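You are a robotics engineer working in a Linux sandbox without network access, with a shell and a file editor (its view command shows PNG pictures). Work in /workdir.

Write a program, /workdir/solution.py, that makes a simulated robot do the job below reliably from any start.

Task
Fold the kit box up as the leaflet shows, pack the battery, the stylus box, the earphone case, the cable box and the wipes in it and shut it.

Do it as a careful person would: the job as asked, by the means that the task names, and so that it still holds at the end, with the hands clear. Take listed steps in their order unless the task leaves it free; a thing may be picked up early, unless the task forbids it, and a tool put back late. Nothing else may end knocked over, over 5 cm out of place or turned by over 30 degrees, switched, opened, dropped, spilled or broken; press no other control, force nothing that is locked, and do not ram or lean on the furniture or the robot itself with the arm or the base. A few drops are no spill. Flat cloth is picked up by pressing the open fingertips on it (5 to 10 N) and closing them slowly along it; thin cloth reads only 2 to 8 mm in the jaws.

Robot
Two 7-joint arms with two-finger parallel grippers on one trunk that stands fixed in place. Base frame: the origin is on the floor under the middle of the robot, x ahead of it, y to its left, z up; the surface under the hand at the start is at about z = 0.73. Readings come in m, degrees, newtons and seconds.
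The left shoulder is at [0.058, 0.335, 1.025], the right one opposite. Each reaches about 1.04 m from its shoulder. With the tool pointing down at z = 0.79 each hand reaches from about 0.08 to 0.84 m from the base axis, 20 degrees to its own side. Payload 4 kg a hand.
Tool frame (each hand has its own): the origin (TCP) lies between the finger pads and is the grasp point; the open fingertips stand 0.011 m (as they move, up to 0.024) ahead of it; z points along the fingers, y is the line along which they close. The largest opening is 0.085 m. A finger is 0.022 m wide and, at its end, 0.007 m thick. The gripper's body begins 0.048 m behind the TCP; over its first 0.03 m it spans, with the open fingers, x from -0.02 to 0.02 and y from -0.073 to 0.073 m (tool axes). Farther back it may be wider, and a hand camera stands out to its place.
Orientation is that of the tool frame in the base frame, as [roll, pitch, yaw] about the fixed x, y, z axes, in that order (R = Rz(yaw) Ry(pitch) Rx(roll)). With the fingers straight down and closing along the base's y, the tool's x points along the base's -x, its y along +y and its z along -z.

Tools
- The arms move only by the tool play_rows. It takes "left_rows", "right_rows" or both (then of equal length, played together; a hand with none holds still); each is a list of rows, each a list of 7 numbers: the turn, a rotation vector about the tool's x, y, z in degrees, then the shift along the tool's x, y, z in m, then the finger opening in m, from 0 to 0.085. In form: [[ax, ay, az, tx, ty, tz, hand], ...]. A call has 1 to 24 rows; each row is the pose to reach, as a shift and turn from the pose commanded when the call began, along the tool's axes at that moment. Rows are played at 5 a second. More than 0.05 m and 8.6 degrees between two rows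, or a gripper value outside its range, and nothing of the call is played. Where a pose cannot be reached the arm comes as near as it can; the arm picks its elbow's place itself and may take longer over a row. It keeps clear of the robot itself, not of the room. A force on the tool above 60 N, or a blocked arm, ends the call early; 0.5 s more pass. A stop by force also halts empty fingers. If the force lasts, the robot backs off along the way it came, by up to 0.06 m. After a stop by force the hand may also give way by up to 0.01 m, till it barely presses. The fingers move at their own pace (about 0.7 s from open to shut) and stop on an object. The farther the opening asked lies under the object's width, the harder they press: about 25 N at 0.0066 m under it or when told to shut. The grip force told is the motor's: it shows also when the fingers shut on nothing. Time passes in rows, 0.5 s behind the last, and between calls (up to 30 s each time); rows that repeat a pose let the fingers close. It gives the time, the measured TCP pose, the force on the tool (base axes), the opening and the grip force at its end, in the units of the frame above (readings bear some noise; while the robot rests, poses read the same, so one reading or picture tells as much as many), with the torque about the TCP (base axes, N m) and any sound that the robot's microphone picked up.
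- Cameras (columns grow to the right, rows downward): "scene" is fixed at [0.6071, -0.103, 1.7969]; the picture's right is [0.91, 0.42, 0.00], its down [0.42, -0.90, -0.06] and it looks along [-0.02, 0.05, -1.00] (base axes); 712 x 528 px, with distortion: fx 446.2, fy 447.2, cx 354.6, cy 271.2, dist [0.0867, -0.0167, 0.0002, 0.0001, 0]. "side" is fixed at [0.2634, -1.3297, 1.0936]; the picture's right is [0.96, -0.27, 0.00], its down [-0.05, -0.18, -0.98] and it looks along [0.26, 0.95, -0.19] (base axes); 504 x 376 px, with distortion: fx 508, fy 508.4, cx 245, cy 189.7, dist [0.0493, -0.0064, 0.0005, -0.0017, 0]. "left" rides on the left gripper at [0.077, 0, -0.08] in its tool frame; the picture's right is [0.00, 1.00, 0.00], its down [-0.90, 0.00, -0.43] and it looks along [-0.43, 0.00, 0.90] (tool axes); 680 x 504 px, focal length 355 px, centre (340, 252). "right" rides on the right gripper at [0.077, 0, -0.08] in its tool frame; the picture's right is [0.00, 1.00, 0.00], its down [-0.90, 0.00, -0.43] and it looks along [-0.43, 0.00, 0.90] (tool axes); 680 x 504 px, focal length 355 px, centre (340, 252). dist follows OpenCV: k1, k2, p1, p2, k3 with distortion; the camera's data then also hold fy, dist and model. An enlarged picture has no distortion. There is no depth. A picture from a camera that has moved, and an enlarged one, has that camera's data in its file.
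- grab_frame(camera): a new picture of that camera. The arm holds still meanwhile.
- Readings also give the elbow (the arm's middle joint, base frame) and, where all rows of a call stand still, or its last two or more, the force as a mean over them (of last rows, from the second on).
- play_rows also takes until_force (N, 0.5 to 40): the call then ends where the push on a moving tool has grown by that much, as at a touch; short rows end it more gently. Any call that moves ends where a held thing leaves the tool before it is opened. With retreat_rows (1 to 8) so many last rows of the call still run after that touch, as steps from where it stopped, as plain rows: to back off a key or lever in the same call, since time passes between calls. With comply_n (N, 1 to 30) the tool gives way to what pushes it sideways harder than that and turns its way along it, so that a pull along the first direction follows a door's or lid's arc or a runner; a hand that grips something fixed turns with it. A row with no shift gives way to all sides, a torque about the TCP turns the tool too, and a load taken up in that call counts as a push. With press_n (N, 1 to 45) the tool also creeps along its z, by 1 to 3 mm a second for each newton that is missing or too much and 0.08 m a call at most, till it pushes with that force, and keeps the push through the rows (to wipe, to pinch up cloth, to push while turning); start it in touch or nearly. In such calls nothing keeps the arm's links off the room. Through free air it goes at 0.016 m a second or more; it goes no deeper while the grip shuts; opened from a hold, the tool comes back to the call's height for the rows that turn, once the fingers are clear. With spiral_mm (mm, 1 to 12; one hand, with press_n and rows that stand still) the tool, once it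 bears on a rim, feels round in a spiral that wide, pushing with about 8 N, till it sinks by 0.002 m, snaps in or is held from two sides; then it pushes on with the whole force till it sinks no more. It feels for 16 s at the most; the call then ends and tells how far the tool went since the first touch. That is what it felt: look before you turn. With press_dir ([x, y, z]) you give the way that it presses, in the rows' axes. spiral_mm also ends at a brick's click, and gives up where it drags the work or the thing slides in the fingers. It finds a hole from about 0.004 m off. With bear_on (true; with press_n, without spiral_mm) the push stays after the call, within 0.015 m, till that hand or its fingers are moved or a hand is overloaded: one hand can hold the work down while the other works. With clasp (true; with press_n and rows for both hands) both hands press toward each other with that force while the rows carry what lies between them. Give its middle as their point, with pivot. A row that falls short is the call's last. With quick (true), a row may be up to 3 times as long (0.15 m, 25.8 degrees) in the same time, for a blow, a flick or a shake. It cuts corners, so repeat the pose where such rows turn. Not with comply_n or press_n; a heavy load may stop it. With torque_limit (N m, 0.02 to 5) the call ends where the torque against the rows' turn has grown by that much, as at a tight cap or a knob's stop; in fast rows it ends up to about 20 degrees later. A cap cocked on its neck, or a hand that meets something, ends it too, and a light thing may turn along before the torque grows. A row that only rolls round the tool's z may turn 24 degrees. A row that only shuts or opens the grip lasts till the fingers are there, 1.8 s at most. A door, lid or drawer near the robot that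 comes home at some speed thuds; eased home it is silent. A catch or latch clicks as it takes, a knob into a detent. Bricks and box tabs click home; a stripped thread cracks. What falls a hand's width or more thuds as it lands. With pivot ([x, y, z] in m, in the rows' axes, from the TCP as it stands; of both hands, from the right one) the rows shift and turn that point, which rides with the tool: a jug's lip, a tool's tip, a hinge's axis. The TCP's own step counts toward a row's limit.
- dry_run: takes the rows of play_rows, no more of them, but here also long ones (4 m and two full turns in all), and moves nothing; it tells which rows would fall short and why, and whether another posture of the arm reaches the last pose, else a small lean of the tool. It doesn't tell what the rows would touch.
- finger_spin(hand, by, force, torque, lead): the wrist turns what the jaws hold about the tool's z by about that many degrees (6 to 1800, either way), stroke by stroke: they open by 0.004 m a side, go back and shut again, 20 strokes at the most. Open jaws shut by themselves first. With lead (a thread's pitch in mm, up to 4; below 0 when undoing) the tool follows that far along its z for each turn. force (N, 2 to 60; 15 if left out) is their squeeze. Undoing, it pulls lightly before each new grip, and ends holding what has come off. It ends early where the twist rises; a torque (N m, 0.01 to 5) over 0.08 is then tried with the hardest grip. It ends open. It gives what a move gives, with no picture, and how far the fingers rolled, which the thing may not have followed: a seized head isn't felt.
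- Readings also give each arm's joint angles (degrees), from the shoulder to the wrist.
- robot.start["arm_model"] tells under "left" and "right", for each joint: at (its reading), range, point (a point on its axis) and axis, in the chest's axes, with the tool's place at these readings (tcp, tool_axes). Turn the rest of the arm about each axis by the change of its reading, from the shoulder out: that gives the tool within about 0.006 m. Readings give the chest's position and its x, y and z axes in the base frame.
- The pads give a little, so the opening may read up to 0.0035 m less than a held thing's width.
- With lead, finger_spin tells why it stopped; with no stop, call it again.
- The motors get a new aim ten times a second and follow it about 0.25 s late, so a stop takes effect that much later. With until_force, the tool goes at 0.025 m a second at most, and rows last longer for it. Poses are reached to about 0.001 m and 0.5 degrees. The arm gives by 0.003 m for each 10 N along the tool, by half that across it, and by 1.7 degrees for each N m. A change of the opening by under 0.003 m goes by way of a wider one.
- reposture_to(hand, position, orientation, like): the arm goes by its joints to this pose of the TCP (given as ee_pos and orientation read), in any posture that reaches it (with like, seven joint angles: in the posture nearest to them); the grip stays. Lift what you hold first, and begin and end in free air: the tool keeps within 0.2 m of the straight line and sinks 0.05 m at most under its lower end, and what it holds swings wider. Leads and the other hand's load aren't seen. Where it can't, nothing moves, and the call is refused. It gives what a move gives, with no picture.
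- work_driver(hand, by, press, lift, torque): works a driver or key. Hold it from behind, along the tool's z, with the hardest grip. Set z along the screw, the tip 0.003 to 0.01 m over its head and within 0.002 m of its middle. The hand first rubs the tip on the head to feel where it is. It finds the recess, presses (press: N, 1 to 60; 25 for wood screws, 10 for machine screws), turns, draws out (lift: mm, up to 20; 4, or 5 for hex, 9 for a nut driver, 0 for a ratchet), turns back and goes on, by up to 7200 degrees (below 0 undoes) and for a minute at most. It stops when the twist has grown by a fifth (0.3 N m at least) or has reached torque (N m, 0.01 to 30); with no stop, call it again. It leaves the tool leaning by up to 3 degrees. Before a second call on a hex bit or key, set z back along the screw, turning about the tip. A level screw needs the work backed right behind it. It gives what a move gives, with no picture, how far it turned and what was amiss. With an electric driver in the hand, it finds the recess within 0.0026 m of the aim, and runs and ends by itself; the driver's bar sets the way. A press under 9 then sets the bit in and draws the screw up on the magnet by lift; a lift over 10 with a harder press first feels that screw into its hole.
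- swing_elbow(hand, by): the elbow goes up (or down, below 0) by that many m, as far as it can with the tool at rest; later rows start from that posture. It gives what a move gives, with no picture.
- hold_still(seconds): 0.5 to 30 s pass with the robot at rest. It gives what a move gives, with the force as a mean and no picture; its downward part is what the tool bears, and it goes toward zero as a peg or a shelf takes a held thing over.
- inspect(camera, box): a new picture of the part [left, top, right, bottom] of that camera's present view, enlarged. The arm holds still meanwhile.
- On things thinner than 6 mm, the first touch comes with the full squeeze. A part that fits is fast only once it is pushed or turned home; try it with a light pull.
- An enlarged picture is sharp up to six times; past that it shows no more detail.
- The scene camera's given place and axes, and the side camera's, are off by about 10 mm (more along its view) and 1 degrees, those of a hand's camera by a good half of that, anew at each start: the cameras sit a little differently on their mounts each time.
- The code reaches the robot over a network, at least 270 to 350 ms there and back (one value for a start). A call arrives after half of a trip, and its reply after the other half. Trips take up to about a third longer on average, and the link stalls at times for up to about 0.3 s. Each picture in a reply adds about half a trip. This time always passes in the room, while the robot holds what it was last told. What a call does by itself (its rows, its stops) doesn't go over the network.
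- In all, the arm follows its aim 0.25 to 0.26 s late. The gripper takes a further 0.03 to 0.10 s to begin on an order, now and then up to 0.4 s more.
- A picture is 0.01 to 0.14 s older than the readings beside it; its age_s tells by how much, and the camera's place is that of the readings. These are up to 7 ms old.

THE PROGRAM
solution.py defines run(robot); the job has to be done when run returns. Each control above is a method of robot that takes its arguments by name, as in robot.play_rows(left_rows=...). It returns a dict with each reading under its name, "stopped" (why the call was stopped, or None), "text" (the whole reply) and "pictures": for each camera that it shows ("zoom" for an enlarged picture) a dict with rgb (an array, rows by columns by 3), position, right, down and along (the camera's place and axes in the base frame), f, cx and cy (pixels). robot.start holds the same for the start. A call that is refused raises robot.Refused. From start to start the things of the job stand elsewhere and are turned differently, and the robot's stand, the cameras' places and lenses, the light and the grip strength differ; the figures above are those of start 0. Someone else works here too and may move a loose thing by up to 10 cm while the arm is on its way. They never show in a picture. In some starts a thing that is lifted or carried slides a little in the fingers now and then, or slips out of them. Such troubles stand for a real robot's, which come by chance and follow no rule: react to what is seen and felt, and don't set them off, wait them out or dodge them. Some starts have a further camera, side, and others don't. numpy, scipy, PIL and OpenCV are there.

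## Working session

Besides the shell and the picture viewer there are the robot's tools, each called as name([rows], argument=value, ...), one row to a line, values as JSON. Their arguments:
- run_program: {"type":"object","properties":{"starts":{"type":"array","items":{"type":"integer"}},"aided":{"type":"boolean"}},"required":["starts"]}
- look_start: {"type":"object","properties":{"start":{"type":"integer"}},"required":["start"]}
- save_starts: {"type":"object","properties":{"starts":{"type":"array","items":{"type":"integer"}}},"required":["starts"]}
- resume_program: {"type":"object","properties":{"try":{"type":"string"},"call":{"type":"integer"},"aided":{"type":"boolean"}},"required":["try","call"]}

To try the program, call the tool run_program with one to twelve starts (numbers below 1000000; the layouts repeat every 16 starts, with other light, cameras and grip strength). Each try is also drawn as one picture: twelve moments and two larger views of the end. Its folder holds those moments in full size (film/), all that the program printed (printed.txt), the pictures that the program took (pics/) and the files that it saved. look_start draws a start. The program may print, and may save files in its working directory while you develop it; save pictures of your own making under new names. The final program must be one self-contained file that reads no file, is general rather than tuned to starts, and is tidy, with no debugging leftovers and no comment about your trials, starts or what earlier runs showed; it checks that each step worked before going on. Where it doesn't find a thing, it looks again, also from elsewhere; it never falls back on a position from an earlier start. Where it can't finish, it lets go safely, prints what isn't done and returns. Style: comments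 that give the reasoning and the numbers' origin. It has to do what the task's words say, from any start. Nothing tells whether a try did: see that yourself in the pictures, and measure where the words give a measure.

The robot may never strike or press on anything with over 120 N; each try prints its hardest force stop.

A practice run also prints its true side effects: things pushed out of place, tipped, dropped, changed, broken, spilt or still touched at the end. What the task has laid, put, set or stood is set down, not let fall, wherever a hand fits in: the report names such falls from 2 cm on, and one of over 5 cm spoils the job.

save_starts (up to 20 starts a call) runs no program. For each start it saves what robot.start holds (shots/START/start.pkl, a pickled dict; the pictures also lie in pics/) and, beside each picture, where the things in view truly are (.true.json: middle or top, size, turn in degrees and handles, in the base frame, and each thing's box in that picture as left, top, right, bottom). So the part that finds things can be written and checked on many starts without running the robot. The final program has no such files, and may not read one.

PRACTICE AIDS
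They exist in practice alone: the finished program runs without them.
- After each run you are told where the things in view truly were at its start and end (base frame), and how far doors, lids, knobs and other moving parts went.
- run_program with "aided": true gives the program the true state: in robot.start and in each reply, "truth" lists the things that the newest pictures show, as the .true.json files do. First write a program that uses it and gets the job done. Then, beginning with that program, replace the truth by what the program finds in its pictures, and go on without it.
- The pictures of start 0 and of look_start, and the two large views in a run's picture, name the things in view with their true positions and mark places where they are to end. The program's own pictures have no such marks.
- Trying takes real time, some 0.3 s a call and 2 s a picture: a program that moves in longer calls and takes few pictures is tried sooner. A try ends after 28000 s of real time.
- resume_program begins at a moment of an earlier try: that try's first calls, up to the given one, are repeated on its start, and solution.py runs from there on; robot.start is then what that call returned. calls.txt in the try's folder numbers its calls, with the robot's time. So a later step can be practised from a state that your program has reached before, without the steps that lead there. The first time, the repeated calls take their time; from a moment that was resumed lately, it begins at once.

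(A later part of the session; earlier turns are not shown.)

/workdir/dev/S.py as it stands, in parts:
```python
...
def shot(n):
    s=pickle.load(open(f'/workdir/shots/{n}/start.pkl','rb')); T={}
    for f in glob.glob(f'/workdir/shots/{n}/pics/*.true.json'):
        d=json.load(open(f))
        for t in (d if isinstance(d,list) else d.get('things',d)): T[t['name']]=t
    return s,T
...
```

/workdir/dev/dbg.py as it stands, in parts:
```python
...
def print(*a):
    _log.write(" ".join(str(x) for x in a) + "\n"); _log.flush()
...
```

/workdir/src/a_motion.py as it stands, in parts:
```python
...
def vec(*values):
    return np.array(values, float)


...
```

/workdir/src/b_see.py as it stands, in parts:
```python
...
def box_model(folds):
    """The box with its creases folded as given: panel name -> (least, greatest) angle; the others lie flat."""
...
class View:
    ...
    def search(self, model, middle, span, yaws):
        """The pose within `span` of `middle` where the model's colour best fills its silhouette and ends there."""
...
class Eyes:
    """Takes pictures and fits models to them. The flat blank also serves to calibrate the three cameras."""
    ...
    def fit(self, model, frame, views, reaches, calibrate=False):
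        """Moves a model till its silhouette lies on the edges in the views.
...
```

View /workdir/start0/pics/000_scene.png

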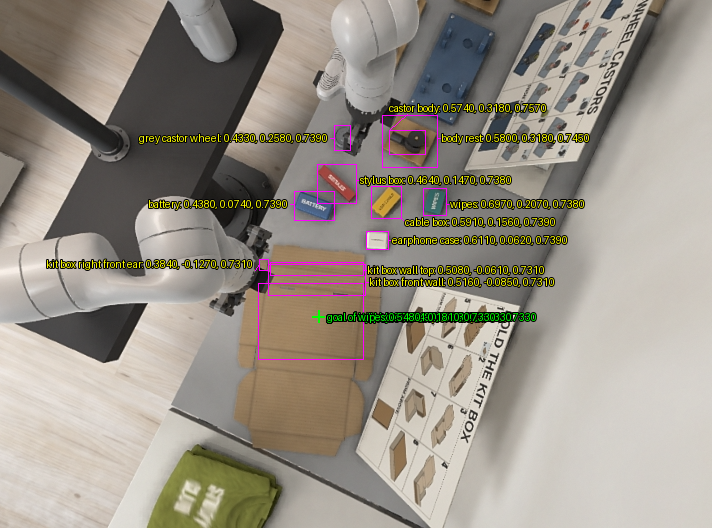

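```bash
cd /workdir && cat dev/t2.py dev/t3.py dev/t4.py dev/vis.py dev/layouts.py; python3 dev/layouts.py | head -60; ls runs | tail -12; ls runs/031_start12 runs/031_start12/pics
```

```text
from S import *
import collections
m=box_model({})
R=collections.defaultdict(list); M=[]; tints=collections.defaultdict(list)
for n in range(16):
    s,T=shot(n); e=Eyes(None)
    vs=[e.view(c,s['pictures'][c]) for c in e.CAMERAS]
    sc,f=vs[0].search(m,vec(500,-120),vec(250,300),range(-45,46,3))
    f,sup=e.fit(m,f,vs[:1],(12,5)); f,sup=e.fit(m,f,vs,(30,12,5,3),True); M.append(e.mounts.ravel())
    for v in vs:
        p,nn,r=v.edges(m,f,4); g=((v.cast(v.position+r@v.axes)-v.cast(f.to_base(p)))*nn).sum(1)
        for q,k in zip(p,g): R[(v.camera=='scene',int(round(abs(q[0])/12))*12,int(round(q[1]/25))*25)].append(k)
        t,l=v.tint(f.to_base(np.c_[np.mgrid[-100:100:10,-250:150:10].T.reshape(-1,2),np.zeros(800)])[:,:2]); ok=np.isfinite(l)&(t[:,0]>.1)
        if ok.sum()>20: tints['card',v.camera=='scene'].append([*np.median(t[ok],0),np.median(l[ok])])
        for name in ('battery','stylus box','earphone case','cable box','wipes'):
            if name not in T: continue
            th=T[name]; fr=Frame(1000*th['centre'][0],1000*th['centre'][1],th['yaw']); sz=1000*np.array(th['size'])
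            P=fr.to_base(np.array([(a*sz[0],b*sz[1],sz[2]) for a in np.linspace(-.35,.35,7) for b in np.linspace(-.35,.35,7)]))
            t,l=v.tint(v.cast(P))
            if np.isfinite(l).all() and (name=='earphone case' or np.linalg.norm(np.median(t,0))>.3): tints[name,v.camera=='scene'].append([*np.median(t,0),np.median(l)])
print(np.mean(M,0)); print(np.std(M,0))
for sc in (False,True): print(sc,' '.join('%d,%d:%.1f'%(k[1],k[2],np.median(v)) for k,v in sorted(R.items()) if k[0]==sc and len(v)>15))
np.set_printoptions(precision=2)
for k,v in sorted(tints.items()): print(k,len(v),np.percentile(v,[5,50,95],axis=0).T.ravel())
print({k:T[k]['size'] for k in ('battery','stylus box','earphone case','cable box','wipes')})
from S import *
m=box_model({})
for n in range(16):
    s,T=shot(n); e=Eyes(None); t0=time.time()
    vs=[e.view(c,s['pictures'][c]) for c in e.CAMERAS]
    sc,f=vs[0].search(m,vec(500,-120),vec(250,300),range(-45,46,3))
    f,sup=e.fit(m,f,vs[:1],(12,5)); f,sup=e.fit(m,f,vs,(30,12,5,3),True)
    b=T['kit box']; d=f.origin[:2]-1000*np.array(b['centre'][:2])
    edge=1000*T['castor body']['centre'][0]-225 if 'castor body' in T else 1000*T['body rest']['centre'][0]-231
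    out='%2d %s edge %.0f |'%(n,d,e.table_edge(vs[0],f)-edge-d[0])
    for th in THINGS:
        mod=block_model(th.colour,*th.size); t=T[th.name]; tr=1000*np.array(t['centre'][:2])+d
        for v,mid,span in ((vs[0],vec(edge+190,f.origin[1]+150),vec(200,450)),(vs[1],tr+(20,-20),vec(110,110))):
            e.last=(0,0); g=e.find(mod,v,mid,span)
            out+=' %s%.2f/%.0f'%(th.name[0],*e.last)+(':-' if g is None else ':%.0f,%.0f'%(np.linalg.norm(g.origin[:2]-tr),(g.yaw-t['yaw'])%180-90))
        out+=' |'
    print(out,'%.0fs'%(time.time()-t0))
from S import *
m=box_model({}); ims=[]
for n in (0,3,8,10,12,14,7):
    s,T=shot(n); e=Eyes(None)
    vs=[e.view(c,s['pictures'][c]) for c in e.CAMERAS]
    sc,f=vs[0].search(m,vec(500,-120),vec(250,300),range(-45,46,3))
    f,sup=e.fit(m,f,vs[:1],(12,5)); f,sup=e.fit(m,f,vs,(30,12,5,3),True)
    b=T['kit box']; d=f.origin[:2]-1000*np.array(b['centre'][:2])
    edge=1000*T['castor body']['centre'][0]-225+d[0]
    row=[]
    for v in vs[:1]+vs[2:]*(n in (12,14)):
        im,px=flat(v,Frame(edge,f.origin[1],0),(-50,30),(-350,450),0.7)
        im[int(30/.7),::6]=(255,0,0); ims.append(im)
        t,l=v.tint(np.stack(np.meshgrid(edge+vec(40,10,-8,-30,-60),f.origin[1]+np.arange(-330,450,4.),indexing='ij'),-1))
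        print(n,v.grey,np.round(100*np.nanmedian(t,1)).astype(int).tolist(),np.round(100*np.nanmedian(l,1)))
vis.sheet(ims,1,'/workdir/tmp.png')
import json, numpy as np, cv2
from PIL import Image
def load(path):
    d = json.load(open(path.replace('.png', '.json')))
    for k in ('position', 'right', 'down', 'along'): d[k] = np.array(d[k], float)
    d['rgb'] = np.array(Image.open(path).convert('RGB'))
    return d
def project(c, P):
    d = np.asarray(P, float) - c['position']
    z = d @ c['along']; x = d @ c['right'] / z; y = d @ c['down'] / z
    if 'dist' in c:
        k1, k2, p1, p2, k3 = c['dist']; r2 = x * x + y * y; s = 1 + k1 * r2 + k2 * r2 ** 2 + k3 * r2 ** 3
        x, y = x * s + 2 * p1 * x * y + p2 * (r2 + 2 * x * x), y * s + p1 * (r2 + 2 * y * y) + 2 * p2 * x * y
    return np.stack([c['f'] * x + c['cx'], c.get('fy', c['f']) * y + c['cy']], -1)
def ortho(c, o, ex, ey, xr, yr, res):
    xs = np.arange(xr[0], xr[1], res); ys = np.arange(yr[0], yr[1], res)
    X, Y = np.meshgrid(xs, ys)
    P = np.asarray(o) + X[..., None] * ex + Y[..., None] * ey
    uv = project(c, P).astype(np.float32) - 0.5
    return cv2.remap(c['rgb'], uv[..., 0], uv[..., 1], cv2.INTER_CUBIC)
def sheet(ims, cols, out, w=None):
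    ims = [Image.open(i).convert('RGB') if isinstance(i, str) else Image.fromarray(i) for i in ims]
    if w: ims = [i.resize((w, int(i.size[1] * w / i.size[0])), Image.LANCZOS) for i in ims]
    W = max(i.size[0] for i in ims); H = max(i.size[1] for i in ims)
    S = Image.new('RGB', (W * cols, H * ((len(ims) + cols - 1) // cols)))
    for k, i in enumerate(ims): S.paste(i, (k % cols * W, k // cols * H))
    S.save(out)
import json,glob,numpy as np
def truth(n):
    out={}
    for f in sorted(glob.glob(f'shots/{n}/pics/*.true.json')):
        d=json.load(open(f)); d=d if isinstance(d,list) else d.get('things')
        for t in d: out.setdefault(t['name'],t)
    return out
def layout(n):
    T=truth(n); b=T['kit box']; yaw=b['yaw']%360-180
    e=1000*T['castor body']['centre'][0]-225 if 'castor body' in T else 1000*T['body rest']['centre'][0]-231
    return 1000*b['centre'][0],1000*b['centre'][1],yaw,e,T
if __name__=='__main__':
  for n in range(16):
    x,y,yaw,e,T=layout(n); c,s=np.cos(np.radians(yaw)),np.sin(np.radians(yaw))
    it=[]
    for k in ('battery','stylus box','earphone case','cable box','wipes'):
        if k in T:
            p=1000*np.array(T[k]['centre'][:2])-(x,y); it.append('%s(%4.0f,%4.0f)'%(k[0],p@(c,s),p@(-s,c)))
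    print('%2d x%4.0f y%5.0f yaw%4.0f edge%4.0f (+%3.0f)'%(n,x,y,yaw,e,x-e),' '.join(it))
 0 x 548 y -179 yaw  19 edge 349 (+199) b( -22, 275) s(  27, 336) e( 138, 207) c( 150, 303) w( 267, 316)
 1 x 535 y -252 yaw -15 edge 349 (+186) b(-161, 247) s(-256, 346) e( -43, 241) c(-116, 346) w(  58, 263)
 2 x 407 y -140 yaw  25 edge 199 (+208) b(  21, 274) s( -45, 339) e( 131, 208) c( 178, 300) w( 227, 193)
 3 x 402 y -209 yaw  14 edge 199 (+203) b( 235, 335) s( -91, 252) e( -13, 239) c( 107, 363) w( 183, 210)
 4 x 476 y -128 yaw   2 edge 249 (+227) b(-147, 222) s(-200, 332) e(  48, 325) c(  19, 238) w( 116, 240)
 5 x 458 y -152 yaw  24 edge 299 (+159) b( 102, 232) s(  15, 300) e( 264, 200) c( 205, 262) w( 158, 342)
 6 x 478 y  -38 yaw  -6 edge 299 (+179) b(-108, 196) s(-117, 297) e(  13, 239) c( -13, 336) w(  94, 276)
 7 x 422 y -123 yaw  -5 edge 249 (+173) b( -91, 244) s(-104, 323) e(  31, 296) c(  20, 392) w( 151, 379)
 8 x 446 y  -60 yaw -10 edge 299 (+147) b( -95, 230) s( -81, 338) e(  25, 382) c( 132, 345) w(  34, 276)
 9 x 531 y -107 yaw  -4 edge 349 (+182) b( -80, 237) s(-135, 302) e(  54, 264) c( -22, 389) w( 179, 250)
10 x 500 y -119 yaw  13 edge 299 (+201) b( -57, 293) s( -42, 372) e(  41, 284) c( 170, 366) w( 162, 229)
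11 x 430 y  -67 yaw   3 edge 249 (+181) b(-146, 252) s( -57, 360) e(  -5, 225) c( 141, 383) w(  34, 296)
12 x 600 y -242 yaw   3 edge 399 (+201) b(-111, 238) s( -80, 328) e( 161, 177) c(  47, 324) w( 162, 306)
13 x 491 y -204 yaw  -3 edge 349 (+142) b(-102, 223) s( -42, 320) e(  81, 267) c( 160, 373) w( 151, 245)
14 x 559 y -154 yaw   0 edge 399 (+160) b( -96, 211) s( -89, 292) e(  37, 262) c( 117, 239) w( 160, 173)
15 x 460 y  -90 yaw  17 edge 299 (+161) b(  35, 274) s( -39, 284) e( 113, 250) c( 214, 264) w( 209, 166)
022_start12
022_start13
022_start3
023_start12
024_start12
025_start12
026_start12
027_start12
028_start12
029_start12
030_start12
031_start12
runs/031_start12:
calls.txt
film
film.png
log.txt
pics
printed.txt
solution.py

runs/031_start12/pics:
174_scene.json
174_scene.png
181_scene.json
181_scene.png
182_zoom.json
182_zoom.png
186_scene.json
186_scene.png
187_zoom.json
187_zoom.png
194_scene.json
194_scene.png
195_zoom.json
195_zoom.png
197_scene.json
197_scene.png
198_zoom.json
198_zoom.png
201_scene.json
201_scene.png
202_zoom.json
202_zoom.png
206_scene.json
206_scene.png
207_zoom.json
207_zoom.png
210_scene.json
210_scene.png
211_zoom.json
211_zoom.png
215_scene.json
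215_scene.png
216_zoom.json
216_zoom.png
218_scene.json
218_scene.png
219_zoom.json
219_zoom.png
222_scene.json
222_scene.png
223_zoom.json
223_zoom.png
224_left.json
224_left.png
226_scene.json
226_scene.png
227_zoom.json
227_zoom.png
229_scene.json
229_scene.png
230_zoom.json
230_zoom.png
232_scene.json
232_scene.png
233_zoom.json
233_zoom.png
235_scene.json
235_scene.png
236_zoom.json
236_zoom.png
238_scene.json
238_scene.png
239_zoom.json
239_zoom.png
240_left.json
240_left.png
242_scene.json
242_scene.png
243_zoom.json
243_zoom.png
```

```bash
cd /workdir && cat > dev/t5.py <<'EOF'
from S import *
def table_edge(views, box):
    x, y = box.origin[0] + np.arange(-330, -60, 2.0), box.origin[1] + np.arange(-330, 450, 4.0)
    votes = 0
    for view in views:
        tint, light = view.tint(np.stack(np.meshgrid(x, y, indexing="ij"), axis=-1))
        looks = cv2.blur(np.dstack([4 * tint, light]), (5, 1))
        grey = (np.linalg.norm(tint, axis=-1) < 0.045) & (np.abs(light - 1) < 0.3)
        step = np.linalg.norm(looks[4:] - looks[:-4], axis=-1)
        votes = votes + (np.nan_to_num(step).clip(0.05, 0.25) - 0.05)[:-4].__mul__(grey[5:-3] & grey[8:]).sum(axis=1)
    k = np.flatnonzero(votes > 0.6 * votes.max())
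    k = k[k >= k[-1] - 5]
    return float(np.average(x[2 + k], weights=votes[k])), votes
m=box_model({})
for n in [int(a) for a in sys.argv[1:]] or range(16):
    s,T=shot(n); e=Eyes(None)
    vs=[e.view(c,s['pictures'][c]) for c in e.CAMERAS]
    sc,f=vs[0].search(m,vec(500,-120),vec(250,300),range(-45,46,3))
    f,sup=e.fit(m,f,vs[:1],(12,5)); f,sup=e.fit(m,f,vs,(30,12,5,3),True)
    b=T['kit box']; d=f.origin[:2]-1000*np.array(b['centre'][:2])
    edge=1000*T['castor body']['centre'][0]-236 if 'castor body' in T else 1000*T['body rest']['centre'][0]-242
    out=[]
    for v in (vs[:1],vs):
        E,votes=table_edge(v,f); k=votes.argmax(); rest=np.r_[votes[:max(0,k-6)],votes[k+7:]]
        out.append('%.0f (%.1f/%.1f)'%(E-edge-d[0],votes.max(),rest.max()))
    print(n,b['centre'][2],out, np.round(s['left_ee_pos'],2),np.round(s['right_ee_pos'],2))
print(list(T))
EOF
cd dev && time python3 t5.py
```

```text
0 0.731 ['0 (25.6/5.1)', '0 (57.8/5.3)'] [0.5 0.2 1. ] [ 0.4 -0.1  1.1]
1 0.731 ['-3 (33.4/3.0)', '-3 (33.4/6.8)'] [0.5 0.2 1. ] [ 0.5 -0.2  1.1]
2 0.731 ['1 (22.2/4.0)', '1 (22.2/4.6)'] [0.5 0.2 1. ] [ 0.4 -0.2  1.1]
3 0.731 ['-2 (37.3/3.8)', '-2 (37.3/3.8)'] [0.5 0.2 1. ] [ 0.5 -0.2  1. ]
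4 0.731 ['-1 (34.1/6.0)', '-1 (34.1/9.6)'] [0.5 0.3 1. ] [ 0.5 -0.2  1. ]
5 0.731 ['-3 (26.5/1.0)', '-2 (26.5/2.6)'] [0.5 0.4 1. ] [ 0.4 -0.1  1.1]
6 0.731 ['-0 (37.0/3.6)', '-0 (37.0/3.6)'] [0.5 0.4 1. ] [ 0.5 -0.1  1. ]
7 0.731 ['-3 (35.5/1.0)', '-3 (35.5/1.8)'] [0.6 0.4 1. ] [ 0.4 -0.1  1.1]
8 0.731 ['-2 (15.9/13.2)', '-2 (15.9/13.2)'] [0.5 0.5 1.1] [ 0.5 -0.1  1. ]
9 0.731 ['-1 (26.0/1.5)', '0 (55.6/2.5)'] [0.5 0.2 1. ] [ 0.5 -0.1  1.1]
10 0.731 ['0 (27.2/5.2)', '0 (27.2/12.0)'] [0.5 0.4 1. ] [ 0.5 -0.1  1.1]
11 0.731 ['-3 (37.2/4.4)', '-3 (37.2/4.4)'] [0.5 0.4 1. ] [ 0.5 -0.1  1. ]
12 0.731 ['-1 (26.4/4.0)', '-1 (57.7/10.0)'] [0.5 0.1 1. ] [ 0.5 -0.3  1. ]
13 0.731 ['-6 (19.2/1.3)', '-5 (25.0/2.1)'] [0.5 0.2 1. ] [ 0.5 -0.3  1.1]
14 0.731 ['0 (26.9/5.2)', '1 (46.3/6.0)'] [0.5 0.2 1. ] [ 0.5 -0.2  1. ]
15 0.731 ['1 (25.8/3.6)', '1 (25.8/9.6)'] [0.5 0.3 1. ] [ 0.5 -0.1  1. ]
['kit box', 'battery', 'kit box inside', 'stylus box', 'earphone case', 'cable box', 'wipes', 'castor body', 'grey castor wheel', 'kit box front wall', 'body rest', 'kit box back wall', 'kit box wall top', 'kit box right side', 'kit box inner wall']
real	0m28.788s
user	0m35.128s
sys	0m0.339s
```

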